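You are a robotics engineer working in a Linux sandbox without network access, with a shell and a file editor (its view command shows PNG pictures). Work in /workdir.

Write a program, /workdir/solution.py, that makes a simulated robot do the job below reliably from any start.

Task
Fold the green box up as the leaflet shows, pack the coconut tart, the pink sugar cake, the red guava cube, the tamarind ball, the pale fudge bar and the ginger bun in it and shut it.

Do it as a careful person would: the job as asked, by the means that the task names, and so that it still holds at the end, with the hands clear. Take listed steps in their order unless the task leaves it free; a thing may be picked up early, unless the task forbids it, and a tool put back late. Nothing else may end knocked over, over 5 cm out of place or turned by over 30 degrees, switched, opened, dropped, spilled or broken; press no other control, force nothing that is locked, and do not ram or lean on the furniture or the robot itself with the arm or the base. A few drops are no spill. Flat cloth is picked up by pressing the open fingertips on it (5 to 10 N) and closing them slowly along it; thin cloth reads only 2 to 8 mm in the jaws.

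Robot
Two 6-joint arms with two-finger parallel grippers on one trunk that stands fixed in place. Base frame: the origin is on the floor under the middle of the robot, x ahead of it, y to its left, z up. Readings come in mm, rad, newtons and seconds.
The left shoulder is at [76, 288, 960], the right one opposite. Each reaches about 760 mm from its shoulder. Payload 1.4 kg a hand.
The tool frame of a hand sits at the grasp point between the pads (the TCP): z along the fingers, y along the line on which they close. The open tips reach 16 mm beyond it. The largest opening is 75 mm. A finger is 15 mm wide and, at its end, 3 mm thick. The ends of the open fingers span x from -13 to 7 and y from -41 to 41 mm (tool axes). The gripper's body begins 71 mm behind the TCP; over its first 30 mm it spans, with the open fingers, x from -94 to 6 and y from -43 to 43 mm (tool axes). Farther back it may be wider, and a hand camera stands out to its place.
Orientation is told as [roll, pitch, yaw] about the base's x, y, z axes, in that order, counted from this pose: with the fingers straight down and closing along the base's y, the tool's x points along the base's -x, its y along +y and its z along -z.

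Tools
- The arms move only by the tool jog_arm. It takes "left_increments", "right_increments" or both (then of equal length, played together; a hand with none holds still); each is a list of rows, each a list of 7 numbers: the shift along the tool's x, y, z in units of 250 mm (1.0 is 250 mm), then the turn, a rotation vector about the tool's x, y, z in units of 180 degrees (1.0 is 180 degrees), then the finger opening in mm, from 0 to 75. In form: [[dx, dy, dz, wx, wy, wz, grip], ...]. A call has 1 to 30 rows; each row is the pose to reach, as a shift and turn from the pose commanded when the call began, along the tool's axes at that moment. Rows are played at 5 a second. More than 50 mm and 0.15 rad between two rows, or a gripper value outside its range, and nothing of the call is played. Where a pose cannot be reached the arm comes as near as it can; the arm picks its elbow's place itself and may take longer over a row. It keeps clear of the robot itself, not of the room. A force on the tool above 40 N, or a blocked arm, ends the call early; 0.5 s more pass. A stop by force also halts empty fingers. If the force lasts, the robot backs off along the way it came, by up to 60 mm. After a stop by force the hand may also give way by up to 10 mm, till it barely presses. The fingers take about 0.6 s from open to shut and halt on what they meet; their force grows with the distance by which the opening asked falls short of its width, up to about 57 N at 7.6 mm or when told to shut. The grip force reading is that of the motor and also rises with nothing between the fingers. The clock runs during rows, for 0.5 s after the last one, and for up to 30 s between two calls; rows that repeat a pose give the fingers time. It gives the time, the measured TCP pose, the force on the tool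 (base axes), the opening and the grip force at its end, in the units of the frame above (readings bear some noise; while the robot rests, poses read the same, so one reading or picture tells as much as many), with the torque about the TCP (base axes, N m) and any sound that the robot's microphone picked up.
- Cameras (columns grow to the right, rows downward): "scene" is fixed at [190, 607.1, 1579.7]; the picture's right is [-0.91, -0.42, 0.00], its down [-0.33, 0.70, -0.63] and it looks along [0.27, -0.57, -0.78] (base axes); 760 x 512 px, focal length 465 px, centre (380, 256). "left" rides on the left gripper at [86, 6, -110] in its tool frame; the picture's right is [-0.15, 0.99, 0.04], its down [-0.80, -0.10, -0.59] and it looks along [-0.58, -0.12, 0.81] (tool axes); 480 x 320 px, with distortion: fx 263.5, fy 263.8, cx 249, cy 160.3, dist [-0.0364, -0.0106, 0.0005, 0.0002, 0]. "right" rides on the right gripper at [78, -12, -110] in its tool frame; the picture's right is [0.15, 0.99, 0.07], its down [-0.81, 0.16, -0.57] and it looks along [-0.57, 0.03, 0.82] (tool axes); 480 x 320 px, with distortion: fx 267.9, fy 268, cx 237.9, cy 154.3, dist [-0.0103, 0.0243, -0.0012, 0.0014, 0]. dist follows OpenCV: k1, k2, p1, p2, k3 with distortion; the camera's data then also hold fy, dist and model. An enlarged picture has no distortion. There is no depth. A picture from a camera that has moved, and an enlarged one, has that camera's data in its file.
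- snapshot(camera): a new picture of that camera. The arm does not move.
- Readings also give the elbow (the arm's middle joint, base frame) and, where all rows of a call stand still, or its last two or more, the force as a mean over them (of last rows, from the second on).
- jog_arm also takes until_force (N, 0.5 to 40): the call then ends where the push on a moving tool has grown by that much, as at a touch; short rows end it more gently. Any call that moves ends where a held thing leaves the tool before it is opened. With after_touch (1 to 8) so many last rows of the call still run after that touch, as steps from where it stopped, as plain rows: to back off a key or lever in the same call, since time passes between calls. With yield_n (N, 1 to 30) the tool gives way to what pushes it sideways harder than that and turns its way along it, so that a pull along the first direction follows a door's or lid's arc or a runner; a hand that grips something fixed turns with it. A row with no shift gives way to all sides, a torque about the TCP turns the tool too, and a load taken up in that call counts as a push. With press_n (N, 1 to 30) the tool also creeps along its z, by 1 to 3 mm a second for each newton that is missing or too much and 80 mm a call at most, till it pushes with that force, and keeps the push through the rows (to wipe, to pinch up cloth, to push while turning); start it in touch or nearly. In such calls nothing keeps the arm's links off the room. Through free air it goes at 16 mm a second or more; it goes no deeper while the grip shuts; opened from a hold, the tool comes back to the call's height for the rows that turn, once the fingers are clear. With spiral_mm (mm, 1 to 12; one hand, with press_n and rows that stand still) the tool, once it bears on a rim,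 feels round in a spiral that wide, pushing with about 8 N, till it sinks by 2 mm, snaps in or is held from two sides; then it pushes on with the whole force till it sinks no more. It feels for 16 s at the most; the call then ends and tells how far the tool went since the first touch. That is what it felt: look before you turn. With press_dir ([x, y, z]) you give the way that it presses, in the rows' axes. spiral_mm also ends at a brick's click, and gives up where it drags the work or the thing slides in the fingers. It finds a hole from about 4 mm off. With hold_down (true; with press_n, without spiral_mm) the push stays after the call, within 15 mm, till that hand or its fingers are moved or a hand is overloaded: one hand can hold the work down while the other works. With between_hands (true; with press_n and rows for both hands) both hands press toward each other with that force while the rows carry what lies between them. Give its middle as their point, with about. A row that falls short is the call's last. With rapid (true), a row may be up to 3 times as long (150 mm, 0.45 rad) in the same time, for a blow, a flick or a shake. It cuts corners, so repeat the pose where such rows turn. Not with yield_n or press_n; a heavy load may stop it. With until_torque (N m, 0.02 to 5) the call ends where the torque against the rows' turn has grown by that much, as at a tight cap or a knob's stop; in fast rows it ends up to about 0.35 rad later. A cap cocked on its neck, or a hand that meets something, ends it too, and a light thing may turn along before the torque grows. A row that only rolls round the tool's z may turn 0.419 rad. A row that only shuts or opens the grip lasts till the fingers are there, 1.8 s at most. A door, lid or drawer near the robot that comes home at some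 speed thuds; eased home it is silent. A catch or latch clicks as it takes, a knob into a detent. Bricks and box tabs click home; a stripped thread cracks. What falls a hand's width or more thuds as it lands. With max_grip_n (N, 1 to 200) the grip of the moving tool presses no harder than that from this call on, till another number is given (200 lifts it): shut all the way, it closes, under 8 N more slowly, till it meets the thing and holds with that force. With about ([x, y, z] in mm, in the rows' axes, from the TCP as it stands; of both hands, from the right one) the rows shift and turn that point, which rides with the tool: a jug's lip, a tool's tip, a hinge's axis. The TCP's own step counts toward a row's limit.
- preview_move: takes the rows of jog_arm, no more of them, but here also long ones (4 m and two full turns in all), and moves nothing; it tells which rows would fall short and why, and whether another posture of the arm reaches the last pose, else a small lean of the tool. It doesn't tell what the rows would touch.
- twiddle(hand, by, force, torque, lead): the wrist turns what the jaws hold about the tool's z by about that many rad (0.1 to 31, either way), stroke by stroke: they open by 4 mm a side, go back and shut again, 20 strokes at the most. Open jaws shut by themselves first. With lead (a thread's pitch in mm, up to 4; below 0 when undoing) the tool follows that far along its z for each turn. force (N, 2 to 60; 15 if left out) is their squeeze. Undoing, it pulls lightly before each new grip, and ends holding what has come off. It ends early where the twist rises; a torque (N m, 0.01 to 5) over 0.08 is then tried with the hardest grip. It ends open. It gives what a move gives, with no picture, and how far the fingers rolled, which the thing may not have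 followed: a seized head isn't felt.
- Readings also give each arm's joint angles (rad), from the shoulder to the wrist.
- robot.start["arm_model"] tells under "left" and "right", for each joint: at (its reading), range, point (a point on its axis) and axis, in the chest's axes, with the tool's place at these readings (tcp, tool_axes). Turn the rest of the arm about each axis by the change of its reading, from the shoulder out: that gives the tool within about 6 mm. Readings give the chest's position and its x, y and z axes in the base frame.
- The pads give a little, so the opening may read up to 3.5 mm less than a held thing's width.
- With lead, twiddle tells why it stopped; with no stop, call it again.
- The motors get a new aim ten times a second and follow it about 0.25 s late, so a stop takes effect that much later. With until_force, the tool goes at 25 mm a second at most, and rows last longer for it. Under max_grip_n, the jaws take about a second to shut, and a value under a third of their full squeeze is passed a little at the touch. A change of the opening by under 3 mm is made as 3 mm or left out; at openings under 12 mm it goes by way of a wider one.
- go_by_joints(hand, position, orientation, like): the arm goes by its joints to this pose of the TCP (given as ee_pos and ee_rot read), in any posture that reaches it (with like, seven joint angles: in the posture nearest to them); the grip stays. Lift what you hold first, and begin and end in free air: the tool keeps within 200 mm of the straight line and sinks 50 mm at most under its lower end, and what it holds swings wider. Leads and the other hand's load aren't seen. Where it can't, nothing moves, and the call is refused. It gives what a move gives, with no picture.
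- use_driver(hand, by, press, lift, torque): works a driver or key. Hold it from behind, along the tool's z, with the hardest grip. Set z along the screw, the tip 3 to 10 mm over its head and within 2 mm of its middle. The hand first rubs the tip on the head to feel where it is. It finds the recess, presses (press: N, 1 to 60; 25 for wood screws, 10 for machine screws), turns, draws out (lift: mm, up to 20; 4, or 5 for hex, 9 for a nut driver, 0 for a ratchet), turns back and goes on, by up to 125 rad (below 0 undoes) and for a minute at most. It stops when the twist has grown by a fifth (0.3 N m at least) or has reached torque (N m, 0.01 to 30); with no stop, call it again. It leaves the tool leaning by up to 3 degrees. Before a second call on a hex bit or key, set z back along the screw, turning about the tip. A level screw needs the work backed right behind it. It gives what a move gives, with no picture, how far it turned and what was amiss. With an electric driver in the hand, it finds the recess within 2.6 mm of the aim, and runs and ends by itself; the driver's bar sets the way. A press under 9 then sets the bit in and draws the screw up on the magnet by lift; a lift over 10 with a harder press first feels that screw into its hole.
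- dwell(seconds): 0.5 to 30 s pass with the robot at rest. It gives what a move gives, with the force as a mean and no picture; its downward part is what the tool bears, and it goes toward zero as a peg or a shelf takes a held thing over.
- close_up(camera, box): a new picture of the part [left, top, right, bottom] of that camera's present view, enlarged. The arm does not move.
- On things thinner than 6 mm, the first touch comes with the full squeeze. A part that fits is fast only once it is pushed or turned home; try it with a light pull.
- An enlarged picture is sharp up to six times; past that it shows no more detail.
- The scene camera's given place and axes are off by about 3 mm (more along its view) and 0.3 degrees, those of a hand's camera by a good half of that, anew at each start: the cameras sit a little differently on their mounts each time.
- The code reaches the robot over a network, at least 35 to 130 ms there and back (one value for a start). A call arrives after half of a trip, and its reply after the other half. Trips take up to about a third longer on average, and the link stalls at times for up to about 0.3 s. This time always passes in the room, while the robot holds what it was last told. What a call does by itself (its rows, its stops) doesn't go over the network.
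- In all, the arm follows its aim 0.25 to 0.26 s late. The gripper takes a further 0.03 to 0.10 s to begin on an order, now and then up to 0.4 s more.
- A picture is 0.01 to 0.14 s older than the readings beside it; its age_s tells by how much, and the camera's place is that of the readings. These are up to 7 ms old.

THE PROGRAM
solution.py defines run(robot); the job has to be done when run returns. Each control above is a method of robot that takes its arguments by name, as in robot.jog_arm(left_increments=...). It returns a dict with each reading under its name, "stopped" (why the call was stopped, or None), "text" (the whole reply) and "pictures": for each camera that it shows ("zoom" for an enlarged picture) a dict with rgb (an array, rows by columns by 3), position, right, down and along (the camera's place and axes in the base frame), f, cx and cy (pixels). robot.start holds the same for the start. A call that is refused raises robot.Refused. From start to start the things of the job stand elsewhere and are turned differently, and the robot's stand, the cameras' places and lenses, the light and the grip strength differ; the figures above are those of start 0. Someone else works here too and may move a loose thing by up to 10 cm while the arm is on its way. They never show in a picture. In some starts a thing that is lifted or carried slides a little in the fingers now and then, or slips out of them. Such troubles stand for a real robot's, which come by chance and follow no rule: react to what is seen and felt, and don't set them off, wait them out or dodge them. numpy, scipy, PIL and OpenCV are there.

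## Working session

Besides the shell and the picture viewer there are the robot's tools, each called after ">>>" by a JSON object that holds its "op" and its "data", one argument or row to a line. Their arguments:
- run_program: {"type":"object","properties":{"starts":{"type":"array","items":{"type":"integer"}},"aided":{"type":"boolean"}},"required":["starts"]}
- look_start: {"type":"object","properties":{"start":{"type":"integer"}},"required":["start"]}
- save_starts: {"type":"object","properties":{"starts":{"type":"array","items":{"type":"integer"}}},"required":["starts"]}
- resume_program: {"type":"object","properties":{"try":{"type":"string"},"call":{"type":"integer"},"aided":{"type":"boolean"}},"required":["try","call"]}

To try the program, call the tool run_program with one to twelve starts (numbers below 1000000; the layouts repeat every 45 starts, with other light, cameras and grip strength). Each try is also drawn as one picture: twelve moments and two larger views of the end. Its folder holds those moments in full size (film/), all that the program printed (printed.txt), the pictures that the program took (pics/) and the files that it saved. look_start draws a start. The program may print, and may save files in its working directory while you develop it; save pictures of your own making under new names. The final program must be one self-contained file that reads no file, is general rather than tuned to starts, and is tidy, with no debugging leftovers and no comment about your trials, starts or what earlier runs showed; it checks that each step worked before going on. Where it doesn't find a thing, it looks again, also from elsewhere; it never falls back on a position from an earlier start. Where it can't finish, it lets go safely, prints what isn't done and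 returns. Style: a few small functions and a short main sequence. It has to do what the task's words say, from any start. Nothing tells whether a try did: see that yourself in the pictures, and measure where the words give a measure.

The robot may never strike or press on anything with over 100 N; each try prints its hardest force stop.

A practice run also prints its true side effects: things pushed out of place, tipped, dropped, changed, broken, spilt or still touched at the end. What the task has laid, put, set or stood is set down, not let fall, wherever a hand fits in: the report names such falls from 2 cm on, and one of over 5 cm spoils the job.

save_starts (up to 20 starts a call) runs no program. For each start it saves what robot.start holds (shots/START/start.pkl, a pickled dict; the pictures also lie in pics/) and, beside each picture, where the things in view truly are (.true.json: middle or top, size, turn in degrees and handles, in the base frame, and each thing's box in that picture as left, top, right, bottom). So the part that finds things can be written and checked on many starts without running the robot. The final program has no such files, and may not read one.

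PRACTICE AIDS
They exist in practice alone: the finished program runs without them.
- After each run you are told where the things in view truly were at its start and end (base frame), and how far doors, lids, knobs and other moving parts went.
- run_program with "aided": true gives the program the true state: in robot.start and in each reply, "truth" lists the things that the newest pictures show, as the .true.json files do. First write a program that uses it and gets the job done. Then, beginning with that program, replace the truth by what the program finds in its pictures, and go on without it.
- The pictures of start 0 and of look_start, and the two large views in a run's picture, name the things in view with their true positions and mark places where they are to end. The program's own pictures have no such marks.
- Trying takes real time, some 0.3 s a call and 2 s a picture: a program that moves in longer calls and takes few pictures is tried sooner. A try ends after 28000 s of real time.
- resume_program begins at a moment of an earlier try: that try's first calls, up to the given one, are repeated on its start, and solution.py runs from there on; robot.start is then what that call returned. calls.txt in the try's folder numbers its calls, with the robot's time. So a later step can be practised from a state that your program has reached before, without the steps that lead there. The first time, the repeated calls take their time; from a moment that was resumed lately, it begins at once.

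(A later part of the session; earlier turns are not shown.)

```bash
cd /workdir; ls; wc -l src/*; cat src/a_arm.py src/b_see.py
```

```text
dev
pics
runs
shots
solution.py
src
start0
states
  291 src/a_arm.py
  215 src/b_see.py
   92 src/c_cal.py
  126 src/d_box.py
  492 src/e_fold.py
  220 src/f_pack.py
  110 src/g_shut.py
   47 src/z_main.py
 1593 total
"""Fold the green box as the leaflet shows, pack the six sweets in it and shut it.

A model of the box, with an angle for each crease, is fitted to the pictures. It serves to calibrate
the soft arms, to aim each move and to check each step. Lengths are in mm, forces in N, and angles
in degrees except for the joints'. The near side of the box is its -x side, the far side its +x side.
"""
import copy
import functools
import itertools
import re
from collections import namedtuple

import cv2
import numpy as np
from scipy import ndimage
from scipy.optimize import least_squares
from scipy.spatial.transform import Rotation

X, Y, Z = np.eye(3)
DOWN = np.diag([-1.0, 1.0, -1.0])
TIP = np.array([1.0, 0.0, 16.0])
JOINTS = [0, 1, 3, 4, 5, 6]
STIFFNESS = np.array([70, 70, 70, 30, 10, 10]) * 1000.0  # N mm per rad
FLEX = 0.1
TRUNK = 175, 865  # its front and its top
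CARD = 3.0
NEAR, FAR = -1, 1
# Points on the fingers, the gripper's body and its camera, from the fingertips.
HAND = np.array([point for part in ([(0,), (-35, 0, 35), (0, -25, -50)], [(-45,), (-40, 0, 40), (-45,)],
                                    [(-94, -45, 5), (-45, 0, 45), (-80, -115)], [(60, 100), (-20, 20), (-110, -145)])
                 for point in itertools.product(*part)])

# A place for the fingertips, with the opening, and the force that they apply
# at `lever` mm along the closing line.
Way = namedtuple("Way", "p R grip force lever", defaults=(0 * Z, 0.0))


class Trouble(Exception):
    """A step did not go as planned."""


def worked(robot, action, *arguments, **options):
    try:
        action(*arguments, **options)
    except (Trouble, robot.Refused) as trouble:
        print(f"{action.__name__}: {trouble}")
        return False
    return True


def turn(axis, degrees):
    return cv2.Rodrigues(np.radians(degrees) * np.asarray(axis, float))[0]


def exp(vector):
    return cv2.Rodrigues(np.asarray(vector, float))[0]


def log(R):
    return Rotation.from_matrix(R).as_rotvec()


def polar(degrees):
    return np.array([np.cos(np.radians(degrees)), np.sin(np.radians(degrees))])


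def unit(vectors):
    return vectors / (np.linalg.norm(vectors, axis=-1, keepdims=True) + 1e-12)


def dot(a, b):
    return (a * b).sum(-1)


def apart(a, b):
    return np.linalg.norm((a - b)[..., :2], axis=-1)


def rotated(axes, vectors):
    return np.einsum("nij,nj->ni", axes, vectors)


def in_trunk(points, margin=0):
    return (points[:, ::2] - margin < TRUNK).all(1)


def roomy(way):
    """Whether hand and wrist keep well clear of the robot's trunk."""
    return (way.p - 180 * way.R[:, 2])[0] > 210 and not in_trunk(way.p + HAND @ way.R.T, 25).any()


def camera_place(picture):
    axes = np.transpose([picture[key] for key in ("right", "down", "along")])
    return np.array(picture["position"], float), Rotation.from_matrix(axes).as_matrix()


# ---------------------------------------------------------------- the arms

class Arm:
    """One soft arm, with its joint offsets, friction and give made up for."""

    def __init__(self, robot, name, box):
        self.robot, self.name, self.box, self.other = robot, name, box, None
        model, chest = robot.start["arm_model"][name], np.array(robot.start["chest position"])
        self.zero, self.range, self.points, self.axes = (
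            np.array(model[key])[JOINTS] for key in ("at", "range", "point", "axis"))
        self.points += chest
        self.axes /= np.linalg.norm(self.axes, axis=1, keepdims=True)
        self.tool = Rotation.from_matrix(np.transpose(model["tool_axes"])).as_matrix()
        self.tip = model["tcp"] + chest + self.tool @ TIP
        eye, axes = camera_place(robot.start["pictures"][name])
        self.eye, self.eye_axes = self.tool.T @ (eye - self.tip), self.tool.T @ axes
        self.q = self.aim = self.command = self.zero
        self.offset, self.shift = np.zeros(6), np.zeros(3)
        self.lead = np.array([[-4, -25, -19, -14, -13, -13], [4, 23, 10, 15, 14, 12]]) / 1000
        self.sense, self.nudge = np.zeros((2, 6))
        self.way = Way(*self.pose(), 75)
        self.reply, self.adrift, self.taken_at, self.clicks = robot.start, False, None, 0

    def forward(self, q):
        """Fingertip place, tool axes and Jacobian at these joint angles."""
        R, shift, axes, points = np.eye(3), self.shift, [], []
        for axis, point, angle in zip(self.axes, self.points, q - self.zero):
            axes.append(R @ axis)
            points.append(R @ point + shift)
            step = exp(axis * angle)
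            shift, R = shift + R @ (point - step @ point), R @ step
        p = R @ self.tip + shift
        return p, R @ self.tool, np.vstack([np.cross(axes, p - points).T, np.transpose(axes)])

    def pose(self):
        return self.forward(self.q + self.offset)[:2]

    def solve(self, way, seed=None, margin=0.03):
        """Joint readings for a way point, or None where it is out of reach."""
        if seed is None:
            x, y, _ = way.p - 170 * way.R[:, 2] - self.points[0]
            seed = np.array([np.arctan2(y, x) * self.axes[0, 2], 0.7, 1.6, 0.5, 1.57, 0])
        q = seed
        for _ in range(40):
            p, R, J = self.forward(q + self.offset)
            error = np.r_[way.p - p, 200 * log(way.R @ R.T)]
            if np.abs(error).max() < 0.05:
                return q
            J[3:] *= 200
            step = np.linalg.solve(J.T @ J + 10 * np.eye(6), J.T @ error)
            q = np.clip(q + step * min(1, 0.4 / np.abs(step).max()), *(self.range + [margin, -margin]).T)
        return None

    def joints(self, way, seed=None):
        q = self.solve(way, seed)
        if q is None:
            raise Trouble(f"the {self.name} hand cannot reach {np.round(way.p)}")
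        return q

    def lines(self, ways, speed, count=None):
        """Joint aims, five a second, along straight lines through the way points."""
        path, a, q = [], self.way, self.aim
        for b in ways:
            twist = log(b.R @ a.R.T)
            length = max(np.linalg.norm(b.p - a.p), 150 * np.linalg.norm(twist),
                         abs(b.grip - a.grip) / 1.5, 1.5 * np.linalg.norm(b.force - a.force))
            steps = count or max(1, int(np.ceil(5 * length / speed)))
            for t in np.arange(1, steps + 1) / steps:
                p, _, grip, force, lever = (u + t * (v - u) for u, v in zip(a, b))
                way = Way(p, exp(t * twist) @ a.R, grip, force, lever)
                q = self.joints(way, q)
                path.append((q, way))
            a = b
        return path

    def go(self, *ways, speed=120, wait=0.0, **options):
        """Straight through the way points, then `wait` seconds at the last."""
        path = self.lines(ways, speed)
        self.play(path + path[-1:] * int(5 * wait), options)

    def go_both(self, mine, others, steps):
        """Both hands in step, with so many rows for each pair of way points."""
        self.play(self.lines(mine, 0, steps), {}, self.other.lines(others, 0, steps))

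    def swing(self, way):
        """Through free air by the joints, and over the box if that is in the way."""
        if self.adrift:
            self.rejoin()
        routes = []
        for lift in 0, 45, 90, 140:
            level = min(self.way.p[2], way.p[2]) + lift
            ends = [self.solve(end._replace(p=np.maximum(end.p, [-np.inf, -np.inf, level]))) for end in (self.way, way)]
            corners = [self.aim] + [q for q in ends if lift and q is not None] + [self.joints(way)]
            route = np.vstack([np.linspace(a, b, int(np.abs(b - a).max() / 0.022) + 2)[1:]
                               for a, b in zip(corners, corners[1:])])
            swept = np.vstack([p + HAND @ R.T for p, R, _ in map(self.forward, route + self.offset)])
            touches = self.box.touches(swept) + in_trunk(swept).sum()
            routes.append((touches, lift, route[::-5][::-1]))
            if not touches:
                break
        self.play([(q, way) for q in min(routes)[2]], {})

    def settle(self, way, tolerance=2.0):
        """Go to a free way point and nudge the joints until the readings agree with it."""
        before = self.q
        self.go(way, speed=70, wait=0.4)
        for j in np.flatnonzero((self.q - before) * self.sense > 0.01):
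            side = int(self.sense[j] > 0)
            self.lead[side, j] += np.clip(self.command[j] - self.q[j] - self.lead[side, j], -0.015, 0.015) / 4
        for _ in range(4):
            if np.linalg.norm(self.pose()[0] - way.p) < tolerance:
                return
            miss = np.where(np.abs(self.aim - self.q) > 0.003, self.aim - self.q, 0)
            self.nudge = np.where(miss * self.sense < 0, 0, self.nudge + np.clip(0.8 * miss, -0.015, 0.015))
            self.sense = np.where(miss, np.sign(miss), self.sense)
            self.go(way, wait=0.2)

    def commands(self, path):
        """Joint commands that lead the aims by friction and load."""
        commands, last = [], self.motor if self.way.force.any() else self.q
        previous = self.command
        for q, way in path:
            _, R, J = self.forward(q + self.offset)
            give = J.T @ np.r_[way.force, np.cross(way.lever * R[:, 1], way.force)] / STIFFNESS
            motor = q + FLEX * give
            self.nudge = self.nudge * np.exp(-np.abs(motor - last) / 0.03)
            self.sense, last = np.clip(self.sense + (motor - last) / 0.0012, -1, 1), motor
            lead = self.lead.mean(0) + self.sense * (self.lead[1] - self.lead[0]) / 2
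            command = np.clip(motor + give + lead + self.nudge, *(self.range + [0.01, -0.01]).T)
            step = J @ (command - previous)
            count = int(max(np.linalg.norm(step[:3]) / 44, np.linalg.norm(step[3:]) / 0.14)) + 1
            commands += [(c, way.grip) for c in np.linspace(previous, command, count + 1)[1:]]
            previous = command
        (self.aim, self.way), self.motor = path[-1], last
        return commands

    def rows(self, commands):
        p0, R0, _ = self.forward(self.command)
        rows = []
        for self.command, grip in commands:
            p, R, _ = self.forward(self.command)
            shift = R0.T @ (p - R @ TIP - p0) + TIP
            rows.append(np.r_[shift / 250, log(R0.T @ R) / np.pi, np.clip(grip, 0, 75)].tolist())
        return rows

    def play(self, path, options, others=None):
        plans = {arm: arm.commands(aims) for arm, aims in ((self, path), (self.other, others)) if aims}
        length = max(map(len, plans.values()))
        for i in range(0, length, 30):
            rows = {arm.name + "_increments": arm.rows((plan + plan[-1:] * length)[i:min(i + 30, length)])
                    for arm, plan in plans.items()}
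            reply = self.robot.jog_arm(**rows, **options)
            self.read(reply)
            short = re.search(".*out of reach.*", reply["text"])
            if reply["stopped"] or short:
                others = others or [(self.other.aim, self.other.way)]
                self.lose_track()
                self.other.lose_track()
                snap = re.search(r"row (\d+).*left the tool", reply["stopped"] or "")
                if "passed its limit" in (reply["stopped"] or "") and path[-1][1].force.any():
                    return  # it was meant to press
                if self.taken_at or not snap:
                    raise Trouble(reply["stopped"] or short[0])
                done = min(i + int(snap[1]), length - 1) / length  # card that snaps over is no reason to stop
                return self.play(path[int(done * len(path)):], options, others[int(done * len(others)):])

    def read(self, reply):
        self.clicks += reply["text"].partition("heard:")[2].partition("\n")[0].count("click")
        for arm in (self, self.other):
            arm.reply, arm.q = reply, np.array(reply[arm.name + "_joint angles"])[JOINTS]

    def lose_track(self):
        self.aim = self.command = self.q
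        self.way, self.adrift = Way(*self.pose(), self.way.grip), True

    def rejoin(self):
        """Set the robot's own commanded pose anew, after a move that was cut short."""
        p, R, _ = self.forward(self.command)
        self.read(self.robot.go_by_joints(hand=self.name, position=(p - R @ TIP - self.shift).tolist(),
                                          orientation=Rotation.from_matrix(R @ DOWN).as_euler("xyz").tolist()))
        self.adrift = False

    def grip(self, opening, force=200, wait=0.6):
        self.go(self.way._replace(grip=opening), speed=999, wait=wait, max_grip_n=force)

    def step(self, vector, speed=120):
        self.go(self.way._replace(p=self.way.p + vector, force=0 * Z), speed=speed)

    @property
    def width(self):
        return self.reply[self.name + "_gripper_width"]

    @property
    def squeeze(self):
        return self.reply[self.name + "_grasp_force"]


# ---------------------------------------------------------------- seeing the box

class Place(namedtuple("Place", "origin yaw")):
    """Where the box is: the table under the middle of its base, with y toward the lid."""

    @property
    def R(self):
        return turn(Z, self.yaw)

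    def at(self, x, y, z=0.0):
        return self.origin + self.R @ [x, y, z]

    def moved(self, x, y, yaw=0.0):
        return Place(np.array([x, y, self.origin[2]]), yaw)

    def toward(self, goal, share):
        """Part of the way to another place, turning about the middle of the flat blank."""
        yaw = self.yaw + share * (goal.yaw - self.yaw)
        return Place((1 - share) * self.at(*MIDDLE) + share * goal.at(*MIDDLE) - turn(Z, yaw) @ MIDDLE, yaw)


Panel = namedtuple("Panel", "parent hinge out outline")


def blank():
    """The panels of the flat box, each with the crease by which it hangs on its parent."""
    def mirrored(*half):
        return np.array(half + tuple((-x, y) for x, y in half[::-1]))
    panels = {
        "base": Panel(None, 81.5 * Y, -Y, mirrored((106.5, -81.5), (106.5, 81.5))),
        "front": Panel("base", -81.5 * Y, -Y, mirrored((106.5, -124), (106.5, -81.5))),
        "top": Panel("front", -124 * Y, -Y, mirrored((102.6, -131.3), (103, -124))),
        "inner": Panel("top", -131.3 * Y, -Y, mirrored(
            (40.7, -171.8), (42.5, -174.7), (73.5, -174.7), (75.3, -171.8), (100, -171.8), (102.6, -131.3))),
        "back": Panel(None, 81.5 * Y, Y, mirrored((106.2, 81.5), (106.2, 125))),
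        "lid": Panel("back", 125 * Y, Y, mirrored((102, 125), (102, 277.5))),
        "flap": Panel("lid", 277.5 * Y, Y, mirrored((97, 277.5), (85.2, 312.3)))}
    for side, which in (NEAR, "near "), (FAR, "far "):
        for name, parent, hinge, out, *outline in (
                ("side", "base", 106.5, side * X, (106.5, -78.5), (149, -78.5), (149, 78.5), (106.5, 78.5)),
                ("front ear", which + "side", 78.5, -Y,
                 (109.3, -78.5), (109.3, -133.3), (137.2, -133.3), (147.2, -113.5), (147.2, -78.5)),
                ("back ear", which + "side", 78.5, Y,
                 (109.3, 78.5), (147.2, 78.5), (147.2, 109.5), (137.2, 129.2), (109.3, 129.2)),
                ("wing", "lid", 102, side * X,
                 (102, 131.8), (113, 136), (124, 148.5), (136.6, 169.7), (136.6, 257.7), (102, 271.3))):
            panels[which + name] = Panel(parent, hinge * out, out, np.array(outline[::side]) * [side, 1])
    return panels


PANELS = blank()
MIDDLE = 70 * Y
INDEX = {name: i for i, name in enumerate(PANELS)}
CHART = np.full((1200, 1200), -1, np.int16)
for _name, _panel in PANELS.items():
    cv2.fillPoly(CHART, [np.int32(np.round(2 * _panel.outline + 400))], INDEX[_name])


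def panel_at(points):
    column, row = np.clip(2 * points[..., :2] + 400.5, 0, 1199).astype(int).T
    return CHART[row, column].T


def rim_points():
    """Points around all panels, once for each face: panel, face, place, outward direction, whether cut."""
    found = []
    for i, panel in enumerate(PANELS.values()):
        corners = np.pad(panel.outline, ((0, 0), (0, 1)))
        for a, b in zip(corners, np.roll(corners, -1, 0)):
            count = int(np.linalg.norm(b - a) / 7)
            found += [(i, face, a + (b - a) * (k + 0.5) / count, np.cross(unit(b - a), Z))
                      for k in range(count) for face in (-1, 1)]
    owner, face, points, out = map(np.array, zip(*found))
    return owner, face, points, out, panel_at(points + 1.4 * out) < 0


OWNER, FACE, RIM, OUTWARD, CUT = rim_points()


def frames(state):
    """Axes and origins that take each panel from the flat blank to the room."""
    placed = {None: (turn(Z, state[3]), state[:3] + CARD / 2 * Z)}
    for (name, panel), angle in zip(PANELS.items(), state[4:]):
        R, origin = placed[panel.parent]
        folded = R @ turn([panel.out[1], -panel.out[0], 0], angle)
        placed[name] = folded, origin + (R - folded) @ panel.hinge
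    return map(np.array, zip(*(placed[name] for name in PANELS)))


class View:
    """A picture without distortion or colour cast, and the place of its camera."""

    def __init__(self, picture, fixed=False):
        self.fixed = fixed
        self.K = np.array([[picture["f"], 0, picture["cx"] - 0.5],
                           [0, picture.get("fy") or picture["f"], picture["cy"] - 0.5], [0, 0, 1]])
        self.p, self.R = camera_place(picture)
        rgb = cv2.undistort(np.float32(picture["rgb"]) + 3, self.K, picture.get("dist"))
        self.clear = cv2.erode(np.uint8(rgb[..., 0] > 2), np.ones((5, 5)), borderValue=0)
        rgb = cv2.GaussianBlur(np.maximum(rgb, 1), (0, 0), 0.8)
        self.rgb = rgb / np.median(rgb[rgb.min(2) > 0.85 * np.percentile(rgb.min(2), 97)], axis=0)
        red, green, blue = np.moveaxis(self.rgb, 2, 0)
        self.greenness = green - (red + blue) / 2
        self.green = np.uint8(green > np.maximum(1.22 * red, 1.08 * blue))

    def project(self, points, shake=np.zeros(6)):
        seen = (points - self.p - shake[:3]) @ exp(shake[3:] / 200) @ self.R @ self.K.T
        return seen[..., :2] / np.maximum(seen[..., 2:], 1)

    def on_level(self, pixels, height):
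        rays = np.insert(pixels, 2, 1, axis=-1) @ np.linalg.inv(self.K).T @ self.R.T
        return self.p + rays * (height - self.p[2]) / np.minimum(rays[..., 2:], -1e-3)


def sample(image, pixels, order=0):
    return ndimage.map_coordinates(image, [pixels[..., 1], pixels[..., 0]], order=order)


def borders(view, state):
    """Where the green should end in this view: panels, points on them, and the way out of the green."""
    axes, origins = frames(state)
    R, eyes = axes[OWNER], np.einsum("pji,pj->pi", axes, view.p - origins)[:, None]

    def depth(points):
        rays = unit(points - view.p) @ axes
        far = -eyes[..., 2] / (rays[..., 2] + 1e-9)
        hit = (far > 0) & (panel_at(eyes + far[..., None] * rays) == np.arange(len(axes))[:, None])
        return np.where(hit, far, np.inf).min(0)

    points, out, normal = rotated(R, RIM) + origins[OWNER], rotated(R, OUTWARD), R[:, :, 2] * FACE[:, None]
    distance, eye = np.linalg.norm(view.p - points, axis=1), unit(view.p - points)
    pixel = distance / view.K[0, 0]
    aside = unit(np.cross(np.cross(out, normal), eye))
    aside *= np.sign(dot(aside, normal))[:, None]
    points = points + CARD / 2 * np.where(CUT[:, None], normal, aside)
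    beyond, across = (np.isfinite(depth(points + way * (2.5 + 2 * pixel[:, None]) * aside)) for way in (1, -1))
    flutes_show = CARD * dot(out, eye) > np.maximum(pixel, 1)
    usable = np.where(CUT, np.where(flutes_show, beyond, (beyond != across) & (dot(normal, eye) > 0)),
                      across & ~beyond)
    pixels = view.project(points)
    usable &= (depth(points) > distance - 6) & (sample(view.clear, pixels) > 0)
    leaving = unit(((aside * np.where(beyond, -1, 1)[:, None]) @ view.R)[:, :2])
    local = np.einsum("nji,nj->ni", R, points - origins[OWNER])
    return OWNER[usable], local[usable], pixels[usable], leaving[usable]


def edges(view, pixels, leaving, reach):
    """How far along each line the green ends, and whether it does."""
    steps = np.arange(-reach - 4, reach + 4.1, 0.25)
    lines = pixels[:, None] + steps[:, None] * leaving[:, None]
    level = sample(view.greenness, lines, 1)
    drop = -4 * ndimage.gaussian_filter1d(level, 2, axis=1, order=1)[:, 12:-12]
    fair = (sample(view.green, lines[:, :-24]) & sample(view.clear, lines[:, 24:])) > 0
    fair &= (drop > 0.1 * level[:, :-24]) & (drop >= np.roll(drop, 1, 1)) & (drop >= np.roll(drop, -1, 1))
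    merit = fair * drop * np.maximum(0, 1 - (steps[12:-12] / (reach + 0.9)) ** 2)
    return steps[12:-12][merit.argmax(1)], merit.max(1, initial=0) > 0.004


Fit = namedtuple("Fit", "state shake weight support")


def fit(view, state, spread, unrest=4.0, reach=22):
    """Fit the box, and the place of a hand's camera a little, to the edges in a view."""
    spread = np.r_[spread, [0.001 if view.fixed else unrest] * 6]
    free, start = np.flatnonzero(spread), np.r_[state, np.zeros(6)]
    values = start.copy()
    for reach in np.r_[np.geomspace(reach, 3, 9), 3, 3]:
        moved = copy.copy(view)
        moved.p, moved.R = view.p + values[-6:-3], exp(values[-3:] / 200) @ view.R
        owner, local, pixels, leaving = borders(moved, values[:-6])
        miss, found = edges(view, pixels, leaving, reach)

        def shift(values):
            axes, origins = frames(values[:-6])
            return dot(view.project(rotated(axes[owner], local) + origins[owner], values[-6:]) - pixels, leaving)

        slopes = np.transpose([shift(values + 0.01 * step) / 0.01 for step in np.eye(len(values))[free]])
        step, noise = np.zeros(len(free)), reach / 4
        doubt = spread[free] ** 2 + (free < 4) * 2 * (values - start)[free] ** 2
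        for _ in range(4):
            trusted = slopes.T * found / (noise ** 2 + (miss - slopes @ step) ** 2) / 4
            weight = trusted @ slopes + np.diag(1 / doubt)
            step = np.linalg.solve(weight, trusted @ miss + (start - values)[free] / doubt)
        values[free] += step
    agree = found & (np.abs(miss) < 1.6)
    return Fit(values[:-6], values[-6:], weight[-6:, -6:], agree.sum() / (len(agree) + 10))


def misfit(view, seen):
    """The share of the box's shape that is not green, and of the green that is not the box."""
    shape = 0 * view.green
    for R, origin, panel in zip(*frames(seen.state), PANELS.values()):
        cv2.fillPoly(shape, [np.int32(view.project(panel.outline @ R[:, :2].T + origin, seen.shake))], 1)
    wrong = cv2.erode((shape ^ view.green) & view.clear, np.ones((5, 5)))
    return wrong.sum() / (((shape | view.green) & view.clear).sum() + 1)


def search(view, state, sweep):
    """Slide and turn the box's shape over the whole table, to where it covers the most green."""
    corner, cell = np.array([0, -500]), 4
    grid = np.moveaxis(np.mgrid[:230, :330], 0, -1) * cell + corner
    pixels = view.project(np.insert(np.float64(grid), 2, state[2], axis=2))
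    chart = np.float32((2.0 * sample(view.green, pixels) - 1) * sample(view.clear, pixels))
    tries = []
    for yaw in state[3] + np.arange(-sweep, sweep + 1, 4):
        shape = np.zeros((170, 170), np.float32)
        for R, origin, panel in zip(*frames(np.r_[state[:3], yaw, state[4:]]), PANELS.values()):
            shadow = view.on_level(view.project(panel.outline @ R[:, :2].T + origin), state[2])
            cv2.fillPoly(shape, [np.int32((shadow - state[:3])[:, 1::-1] / cell + 85.5)], 1)
        scores = cv2.filter2D(chart, -1, 2 * shape - cv2.dilate(shape, np.ones((11, 11))))
        best = np.unravel_index(scores.argmax(), scores.shape)
        tries.append((scores.max(), *grid[best], state[2], yaw))
    return np.r_[max(tries)[1:], state[4:]]
```

```bash
cd /workdir; cat src/c_cal.py src/d_box.py
```

```text
def scene_view(robot, around=None):
    """A picture from the fixed camera: the whole, or the part around some points."""
    if around is None:
        return View(robot.snapshot(camera="scene")["pictures"]["scene"], fixed=True)
    whole = scene_view(robot)
    pixels = whole.project(around)
    part = np.clip([pixels.min(0), pixels.max(0)], 0, whole.clear.shape[::-1]).astype(int).ravel().tolist()
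    return View(robot.close_up(camera="scene", box=part)["pictures"]["zoom"], fixed=True)


def hand_view(arm):
    """A picture from the hand's camera, with the hand itself masked."""
    view = View(arm.robot.snapshot(camera=arm.name)["pictures"][arm.name])
    p, R = arm.pose()
    view.p, view.R = p + R @ arm.eye, R @ arm.eye_axes
    for side in -1, 1:
        finger = (FINGER + arm.width / 2 * Y) * [1, side, 1]
        cv2.fillConvexPoly(view.clear, cv2.convexHull(np.int32(view.project(p + finger @ R.T))), 0)
    view.clear[int(0.81 * len(view.clear)):] = 0
    return view


FINGER = np.array([(8, -3, 3), (8, 6, 3), (-8, -3, 3), (10, -3, -71), (10, 28, -62), (-91, 30, -60), (-91, -4, -60)])


def upright(camera):
    """Tool axes with the fingers straight down and the hand's camera on this side."""
    return np.column_stack([camera, np.cross(camera, Z), -Z])


def heading(degrees):
    return np.r_[polar(degrees), 0]


def gaze(arm, target, eye, camera, grip=75):
    """The way point that shows the target above the fingertips, seen from `eye`."""
    level = upright(camera)
    now, wanted = level @ unit([-0.36, 0, 0.93]), unit(target - eye)
    R = exp(unit(np.cross(now, wanted)) * np.arccos(now @ wanted)) @ level
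    return Way(eye - R @ arm.eye, R, grip)


def rest(arm, swivel=0.0):
    """Draw the arm back above its base, turned away from the other one by `swivel` rad."""
    q = [swivel * np.sign(arm.points[0, 1] * arm.axes[0, 2]), 0, 1.75, 1.25, 1.57, 0]
    arm.swing(Way(*arm.forward(q + arm.offset)[:2], arm.way.grip))


def viewpoints(arm, place, low, high):
    """Hand poses of all sorts, within the given corners, that show the flat box."""
    dice = np.random.default_rng(int(arm.reply["t"] / 100))
    for _ in range(3000):
        eye = dice.uniform(low, high) + place.origin * Z
        target = place.at(*dice.uniform([-80, -120], [80, 220]))
        way = gaze(arm, target, eye, heading(dice.uniform(0, 360)))
        sight = target - eye
        if (way.p[2] > place.origin[2] + 80 and 270 < way.p[0] < 500 and way.R[2, 2] < -0.6
                and 180 < np.linalg.norm(sight) < -1.7 * sight[2] and roomy(way)
                and arm.solve(way, margin=0.15) is not None):
            yield way


def calibrate(arm, state, ways):
    """Find the joints' offsets, and how the arm's base and camera sit, from views of the flat box."""
    spread = np.r_[0.01, 0.015, 0.015, 0.06, 0.02, 0.06, 15, 8, 5, [2.5] * 3, [0.003] * 3]
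    eye, eye_axes, errors, sights = arm.eye, arm.eye_axes, 0 * spread, []

    def misses(errors):
        arm.offset, arm.shift, slid, twist = np.split(errors * spread, [6, 9, 12])
        arm.eye, arm.eye_axes = eye + slid, exp(twist) @ eye_axes
        found = [errors]
        for q, seen_p, seen_R, weight in sights:
            p, R, _ = arm.forward(q + arm.offset)
            miss = np.r_[seen_p - p - R @ arm.eye, 200 * log(seen_R @ (R @ arm.eye_axes).T)]
            found.append(2 * np.arcsinh(weight @ miss / 2))
        return np.concatenate(found)

    for way in itertools.islice(ways, 30):
        if not worked(arm.robot, arm.swing, way):
            continue
        view = hand_view(arm)
        seen = fit(view, state, 0 * state, unrest=30, reach=70 if len(sights) < 3 else 25)
        if seen.support > 0.68:
            weight = np.linalg.cholesky(np.linalg.inv(np.linalg.inv(seen.weight) / 2 + 0.6 * np.eye(6))).T
            sights.append((arm.q, view.p + seen.shake[:3], exp(seen.shake[3:] / 200) @ view.R, weight))
            errors = least_squares(misses, errors, max_nfev=4).x
            misses(errors)
        if len(sights) == 16:
            return
    raise Trouble(f"the {arm.name} camera does not see the box well enough")


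class Box:
    """What is known of the box: its place, the angle of each crease, and how full it is."""

    def __init__(self, robot):
        self.robot, self.state = robot, np.r_[400, 0, 740, 0, np.zeros(len(PANELS))]
        self.seen, self.sweets, self.covered = self.state.copy(), 0, 0

    def __getitem__(self, name):
        return self.state[4 + INDEX[name]]

    def __setitem__(self, name, angle):
        self.state[4 + INDEX[name]] = angle

    @property
    def place(self):
        return Place(self.state[:3].copy(), (self.state[3] + 160) % 360 - 160)

    @place.setter
    def place(self, place):
        self.state[:4] = *place.origin, place.yaw

    def touches(self, points):
        """How many of the points come near a panel."""
        axes, origins = frames(self.state)
        local = (points - origins[:, None]) @ axes
        return np.sum((np.abs(local[..., 2]) < 12) & (panel_at(local) == np.arange(len(axes))[:, None]))

    def find_flat(self):
        """Find the flat box, and the table's height, with the fixed camera."""
        view = scene_view(self.robot)
        seen = fit(view, search(view, self.state, 180), np.r_[30, 30, 20, 10, np.zeros(len(PANELS))], reach=10)
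        if seen.support < 0.45:
            raise Trouble("the box is not to be seen")
        self.state = seen.state

    def look(self, view, *moved, choices=()):
        """Measure the box in a view. The creases named have one of the choices of angles,
        or else lie anywhere between where they were last seen and where they were meant to go."""
        loose = [4 + INDEX[name] for name in moved]
        spread = np.r_[10, 10, 0, 4, 0.3 + 1.5 * (np.abs(self.state[4:]) > 5)]
        spread[loose] = 5 if choices else 12
        angles = choices or np.linspace(self.state[loose], self.seen[loose], 3 if moved else 1)
        guesses = np.tile(self.state, (len(angles), 1))
        guesses[:, loose] = angles

        def merit(guess):
            seen = fit(view, guess, spread)
            strayed = np.linalg.norm((seen.state - guess) / np.maximum(spread, 1))
            trust = seen.support - 0.04 * min(strayed, 5) - 0.025 * (guess != self.state).any()
            return trust - misfit(view, seen), trust, seen.state.tolist()

        best = max(map(merit, guesses))
        if view.fixed or best[1] < 0.45:
            best = max(best, *(merit(search(view, guess, 40)) for guess in guesses))
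        if view.fixed and best[1] < 0.45 and not choices:
            best = max(best, *(merit(search(view, guess, 180)) for guess in guesses))
        if best[1] < 0.35:
            raise Trouble("the box does not look as it should")
        self.state, self.seen = np.array(best[2]), np.array(best[2])


def vantage(arm, box, spot, slant=20, side=180, distance=290):
    """A hand pose that shows a spot on the box, with the camera as nearly as may be on the given side."""
    axes, origins = frames(box.state)
    target = box.place.at(*spot)
    distance = max(distance, (rotated(axes[OWNER], RIM) + origins[OWNER] - target)[:, 2].max() + 175)
    sides = box.place.yaw + side + np.array([0, -30, 30, -60, 60, -90, 90])
    ways = (gaze(arm, target + 25 * heading(side), target + distance * turn(heading(side + 90), slant + more) @ Z,
                 heading(side)) for side in sides for more in (0, -10, 10, -20, 20))
    return first(arm, filter(roomy, ways))


def measure(left, box, way, *moved):
    """Measure the box with the hand's camera from this pose, or else with the fixed one."""
    left.swing(way)
    view = hand_view(left)
    if not worked(box.robot, box.look, view, *moved):
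        overview(left, box, *moved)
        left.swing(way)
    return view


def survey(left, box, spot, *moved, **angles):
    return measure(left, box, vantage(left, box, spot, **angles), *moved)


def overview(left, box, *moved, choices=()):
    """Measure the box with the fixed camera, which sees all of it once the arms are out of the way."""
    propped = box["base"] > 15
    if not propped:
        rest(left.other, 0.6)
    rest(left, 2.0 if propped else -1.3)
    corners = box.place.origin * Z + list(itertools.product((200, 680), (-120, 600), [0]))
    box.look(scene_view(box.robot, corners), *moved, choices=choices)


def first(arm, ways):
    """The first of the way points that is well within reach."""
    for way in ways:
        if arm.solve(way, margin=0.08) is not None:
            return way
    raise Trouble(f"the {arm.name} hand cannot reach its work")


def shifted(arm, way, step):
    """The way point, moved by as much of the step as the arm can reach."""
    ways = (way._replace(p=way.p + share * step) for share in (1, 0.8, 0.6, 0.3))
    return next((moved for moved in ways if arm.solve(moved, margin=0.04) is not None), way)


def get_bearings(left, right, box):
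    """Find the flat box and calibrate both arms on it."""
    rest(right, 0.6)
    rest(left, -1.3)
    box.find_flat()
    before = box.place
    rest(left, 1.2)
    for arm, low, high, swivel in (right, -300, 220, 0.6), (left, 0, 480, -1.3):
        calibrate(arm, box.state, viewpoints(arm, before, [220, low, 170], [520, high, 330]))
        rest(arm, swivel)
    check = Box(box.robot)
    check.find_flat()
    if np.linalg.norm(check.place.at(*MIDDLE) - before.at(*MIDDLE)) > 6:
        raise Trouble("the box was moved meanwhile")
```

```bash
cd /workdir; cat src/f_pack.py src/z_main.py
```

```text
# ---------------------------------------------------------------- packing

# Tint is log(red / green), log(green / blue). Size and middle are those of the coloured part.
Kind = namedtuple("Kind", "tint size middle round")
KINDS = {"coconut tart": Kind((0.28, 0.5), (45, 45, 20), 10, True),
         "pink sugar cake": Kind((0.4, -0.17), (41, 35, 10), 18, False),
         "red guava cube": Kind((0.75, -0.06), (34, 32, 24), 12, False),
         "tamarind ball": Kind((0.25, 0.3), (36, 36, 27), 13, True),
         "pale fudge bar": Kind((0.11, 0.28), (46, 26, 21), 10, False),
         "ginger bun": Kind((0.33, 0.85), (48, 48, 23), 11, True)}
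Sweet = namedtuple("Sweet", "name p yaw whole")
FLOOR, GENTLE = 3.5, 1.5
SLOTS = [(x, y) for y in (36, -23) for x in (58, 0, -58)]


def patches(chart):
    """The patches of a chart that are wide enough for a sweet, parted at their necks."""
    cores, count = ndimage.label(ndimage.distance_transform_edt(chart) > 6.5, np.ones((3, 3)))
    gap, nearest = ndimage.distance_transform_edt(cores == 0, return_indices=True)
    labels = cores[tuple(nearest)] * chart * (gap < 14)
    return [labels == label + 1 for label in range(count)]


def sweets_in(view, table):
    """The sweets in a view, as patches warmer than what lies around them. A whole one shows just its outline."""
    grid = np.moveaxis(np.mgrid[180:840:1.5, -680:400:1.5, :1], 0, -1)[:, :, 0]
    pixels = view.project(grid + (table + FLOOR + 12) * Z)
    clear = sample(view.clear, pixels) > 0
    red, green, blue = (np.log(sample(plane, pixels, 1) + 0.01) for plane in np.moveaxis(view.rgb, 2, 0))
    warmth = cv2.medianBlur((red - np.minimum(green, blue)) * (red > green) * clear, 3)
    warmth = ndimage.white_tophat(warmth, 45)
    chart = ndimage.binary_fill_holes(warmth > np.clip(0.36 * ndimage.maximum_filter(warmth, 13), 0.12, 0.23))
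    for blob in patches(chart):
        blob = ndimage.binary_opening(ndimage.binary_fill_holes(blob & (warmth > 0.52 * np.median(warmth[blob]))))
        tint = np.median([red[blob] - green[blob], green[blob] - blue[blob]], axis=1)
        misfit, name, p, yaw = min(matched(view, pixels[blob], tint, name, table) for name in KINDS)
        if misfit < 16:
            yield Sweet(name, p, yaw, misfit < 6.5 and clear[ndimage.binary_dilation(blob)].all())


def matched(view, spots, tint, name, table):
    """How badly a blob fits a kind of sweet, with the place and turn that fit best."""
    kind, directions = KINDS[name], polar(np.arange(0, 180, 10))
    points = view.on_level(spots, table + FLOOR + kind.middle)
    p, yaws = points.mean(0), np.arange(0, 1 if kind.round else 180, 4)
    shape = np.array(list(itertools.product(np.linspace(-1, 1, 6 if kind.round else 2), repeat=3)))
    shape = (unit(shape) if kind.round else shape) * kind.size / 2
    shadows = np.array([view.on_level(view.project(p + shape @ turn(Z, yaw).T), p[2]) for yaw in yaws])
    excess = np.ptp(points[:, :2] @ directions, axis=0) - np.ptp(shadows[..., :2] @ directions, axis=1)
    misfits = excess.std(1) + 0.4 * np.abs(excess.mean(1))
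    hue = np.log(complex(*tint) / complex(*kind.tint))
    return misfits.min() + np.hypot(3 * hue.real, 10 * hue.imag), name, p, yaws[misfits.argmin()]


def bearing(arm, point):
    return np.degrees(np.arctan2(*(point - arm.points[0])[1::-1]))


def inside(box, sweet, margin=0):
    return (np.abs((sweet.p - box.place.origin) @ box.place.R)[:2] < np.add([105, 78], margin)).all()


def view_of(arm, target, height):
    """A picture of a point on the table from as straight above as the arm gets."""
    back = -heading(bearing(arm, target))
    ways = (gaze(arm, target, target + height * Z + gap * back, back) for gap in range(20, 400, 15))
    arm.swing(first(arm, (way for way in ways if way.p[2] > target[2] + 70)))
    return hand_view(arm)


def searching_views(right, box):
    """Views of the table from near to far, and last from the fixed camera."""
    floor = box.place.origin * Z
    for spot in ((370, -150), (480, -150), (600, -170), (690, -190), (450, -400), (590, -430),
                 (340, 10), (500, 30), (300, -200), (320, -430), (690, -420)):
        yield view_of(right, floor + [*spot, 15], 270)
    rest(right, 1.2)
    yield scene_view(right.robot, floor + list(itertools.product((270, 760), (-520, 60), [0])))


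def grasps(arm, middle, floor, least, turns=range(-90, 91, 6)):
    """Ways to hold a thing from all sides, each with the least lean that is within reach."""
    outward = bearing(arm, middle)
    for yaw in outward + np.array(turns):
        for tilt in range(least, 50, 3):
            R = turn(Z, yaw) @ turn(Y, -tilt) @ DOWN
            way = Way(middle + (floor + 0.09 * tilt - middle[2]) / R[2, 2] * R[:, 2] + 3 * R[:, 0], R, 0)
            steps = 5 * heading(outward), 60 * Z - 15 * R[:, 2]
            if all(arm.solve(way._replace(p=way.p + step)) is not None for step in steps):
                if min(way.p[0] + (R @ arm.eye)[0], way.p[0] - 100 * R[0, 0]) > 205:
                    yield yaw, tilt, way
                break


def backed(arm, way, back, up):
    return shifted(arm, way, up * Z - back * way.R[:, 2])


def close_lightly(arm):
    """Shut the fingers in small steps until they halt, since a grip at full speed overshoots its limit."""
    for opening in np.arange(arm.width - 3.3, 5, -3.3):
        arm.grip(opening, GENTLE, 0)
        if arm.width > opening + 2.5 and arm.squeeze > 0.5:
            return


def pick(right, box, sweet, others, least, tried):
    """Take a sweet lightly by two sides that are free. Gives the hand's lean, or None if the sweet is not there."""
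    kind, table = KINDS[sweet.name], box.place.origin[2]

    def cost(yaw, tilt, way):
        skew = 0 if kind.round else abs((yaw - sweet.yaw + 45) % 90 - 45)
        tips = way.p + np.outer([-0.5, 0.5], span(yaw) * way.R[:, 1])
        crowded = np.maximum(0, [KINDS[other.name].size[0] / 2 + 14 - apart(tips, other.p) for other in others]).sum()
        repeated = sum(apart(way.p, old.p) < 25 and abs(way.R[:, 1] @ old.R[:, 1]) > 0.9 for old in tried)
        return tilt + skew + 4 * crowded + 12 * repeated + 0.3 * span(yaw) + 0.1 * abs(yaw - bearing(right, way.p))

    def span(yaw):
        return min(75, 20 + (kind.size[0] if kind.round else np.abs(polar(yaw - sweet.yaw + 90)) @ kind.size[:2]))

    choices = list(grasps(right, sweet.p * [1, 1, 0] + (table + FLOOR + 11) * Z, table + FLOOR + 2, least))
    if not choices:
        return None
    yaw, tilt, way = min(choices, key=lambda choice: cost(*choice))
    right.swing(backed(right, way._replace(grip=75), 55, 20))
    right.settle(backed(right, way._replace(grip=75), 32, 14), 4)
    seen = min(sweets_in(hand_view(right), table), key=lambda other: apart(other.p, sweet.p), default=None)
    familiar = any(apart(way.p, old.p) < 15 for old in tried)
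    tried.append(way)
    if seen and seen.whole and apart(seen.p, sweet.p) < 16:
        way = shifted(right, way, (seen.p - sweet.p) * [1, 1, 0])
    elif not familiar and not (seen and apart(seen.p, sweet.p) < 16):
        return None
    way = way._replace(grip=span(yaw))
    right.settle(backed(right, way, 30, 3), 3)
    right.settle(way, 3)
    close_lightly(right)
    right.settle(backed(right, right.way, 0, 5.5), 2.5)  # fingers that rub on the tray or its rim do not shut
    close_lightly(right)
    right.grip(0, GENTLE, 0)
    return tilt


def berth(right, box, slot, tilt=0):
    """The lean and the way point for setting a sweet down in a slot, clear of the front wall."""
    least = min(tilt, 39 if slot[1] < 0 else 30)
    choices = list(grasps(right, box.place.at(*slot, CARD + 11), box.place.origin[2] + CARD + 1, least, (-12, 0, 12)))
    if not choices:
        raise Trouble("the right hand cannot reach into the box")
    return min(choices, key=lambda choice: choice[1] + 0.2 * abs(choice[0] - 55))[1:]


def put(right, way):
    right.swing(backed(right, way, 15, 55))
    right.settle(backed(right, way, 0, 32), 3)
    if right.width > 12:
        right.settle(way, 3)
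    right.taken_at = None
    right.grip(right.width + 9, GENTLE)
    right.go(backed(right, right.way, 28, 8), backed(right, right.way, 32, 66))


def transfer(right, way):
    """Lift the held sweet and set it down. If it slips out, the hand goes up and it is looked for again."""
    right.taken_at = right.way
    try:
        right.go(backed(right, right.way, 0, 16), backed(right, right.way, 25, 42), speed=80, wait=0.6)
        if right.width > 12:
            put(right, way)
    except Trouble as trouble:
        if "left the tool" not in str(trouble):
            raise
        right.taken_at = None
        right.go(backed(right, right.way._replace(grip=60), 40, 35))
    right.taken_at = None
    right.grip(75, GENTLE, 0)


def packed(left, box):
    """How many sweets the left hand's camera sees in the box, and the points that they cover."""
    view = survey(left, box, (8, 8), slant=5, side=100, distance=335)
    rest(left, 0.8)
    grid = np.moveaxis(np.mgrid[-102:102:1.5, -72:90:1.5, :1], 0, -1)[:, :, 0]
    pixels = view.project(box.place.at(0, 0, 18) + grid @ box.place.R.T)
    redness = sample(np.log(view.rgb[..., 0] / view.rgb[..., 1]), pixels, 1)
    chart = sample(view.clear, pixels) & (redness > 0.25 * np.percentile(redness, 25))
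    chart = ndimage.binary_opening(chart, iterations=3)
    return len(patches(chart)), grid[chart]


def fetch(right, box, slot, tried):
    """Bring the nearest loose sweet to a slot. Tells whether there was one."""
    table = box.place.origin[2]
    for view in searching_views(right, box):
        loose = [sweet for sweet in sweets_in(view, table) if not inside(box, sweet, 8)]
        for guess in sorted(loose, key=lambda sweet: apart(sweet.p, right.points[0])):
            near = sorted(sweets_in(view_of(right, guess.p, 205), table), key=lambda sweet: apart(sweet.p, guess.p))
            if near and apart(near[0].p, guess.p) < 30 and not inside(box, near[0], 8):
                tilt = pick(right, box, near[0], near[1:], max(0, berth(right, box, slot)[0] - 6), tried)
                if tilt is not None:
                    transfer(right, berth(right, box, slot, tilt)[1])
                return True
    return False


def pack(left, right, box):
    tried = []
    for _ in range(20):
        rest(right, -0.3)
        seen, covered = packed(left, box)
        box.sweets, box.covered = box.sweets + (len(covered) > box.covered + 250), len(covered)
        if box.sweets == len(KINDS):
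            return
        slot = max(SLOTS, key=lambda slot: apart(covered, [*slot, 0]).min(initial=24))
        if not fetch(right, box, slot, tried):
            break
    if seen < len(KINDS):
        raise Trouble(f"only {seen} sweets are seen in the box")


# ---------------------------------------------------------------- the job

STEPS = [get_bearings, sides_up, ears_in, front_wall_up, front_wall_over, back_wall_up,
         wings_up, flap_in, set_down, pack, lid_over, shut]


def let_go(arm, box):
    """Put back a held sweet, stop pressing, open the hand and draw it clear."""
    if arm.taken_at:
        worked(box.robot, put, arm, arm.taken_at)
    arm.taken_at = None
    if arm.way.p[2] < box.place.origin[2] + 150:
        worked(box.robot, arm.step, arm.pose()[0] + 2 * Z - arm.way.p, speed=60)
        worked(box.robot, release, arm, 72)
    worked(box.robot, rest, arm, 0.3)


def find_again(left, right, box):
    """Look for the box with the fixed camera, and then with the hand's."""
    moved = [name for name, i in INDEX.items() if box[name] != box.seen[4 + i]]
    worked(box.robot, overview, left, box, *moved)
    survey(left, box, (0, 170 if box["base"] > 15 else 0), *moved)


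def attempt(step, left, right, box, tries=6):
    """Do a step. Where it goes wrong, let go, look at the box and begin the step anew."""
    look = measure_lid if step is shut else find_again
    for _ in range(tries):
        if worked(box.robot, step, left, right, box):
            return True
        for arm in [left] if box["base"] > 30 else [right, left]:  # the right hand props a tipped tray
            let_go(arm, box)
        if step is not get_bearings and not any(worked(box.robot, look, left, right, box) for _ in range(2)):
            break
    return False


def run(robot):
    box = Box(robot)
    left, right = Arm(robot, "left", box), Arm(robot, "right", box)
    left.other, right.other = right, left
    undone = [step.__name__ for step in itertools.dropwhile(lambda step: attempt(step, left, right, box), STEPS)]
    for arm in left, right:
        let_go(arm, box)
    print("Not done: " + ", ".join(undone) if undone else "The box is folded, packed and shut.")
```

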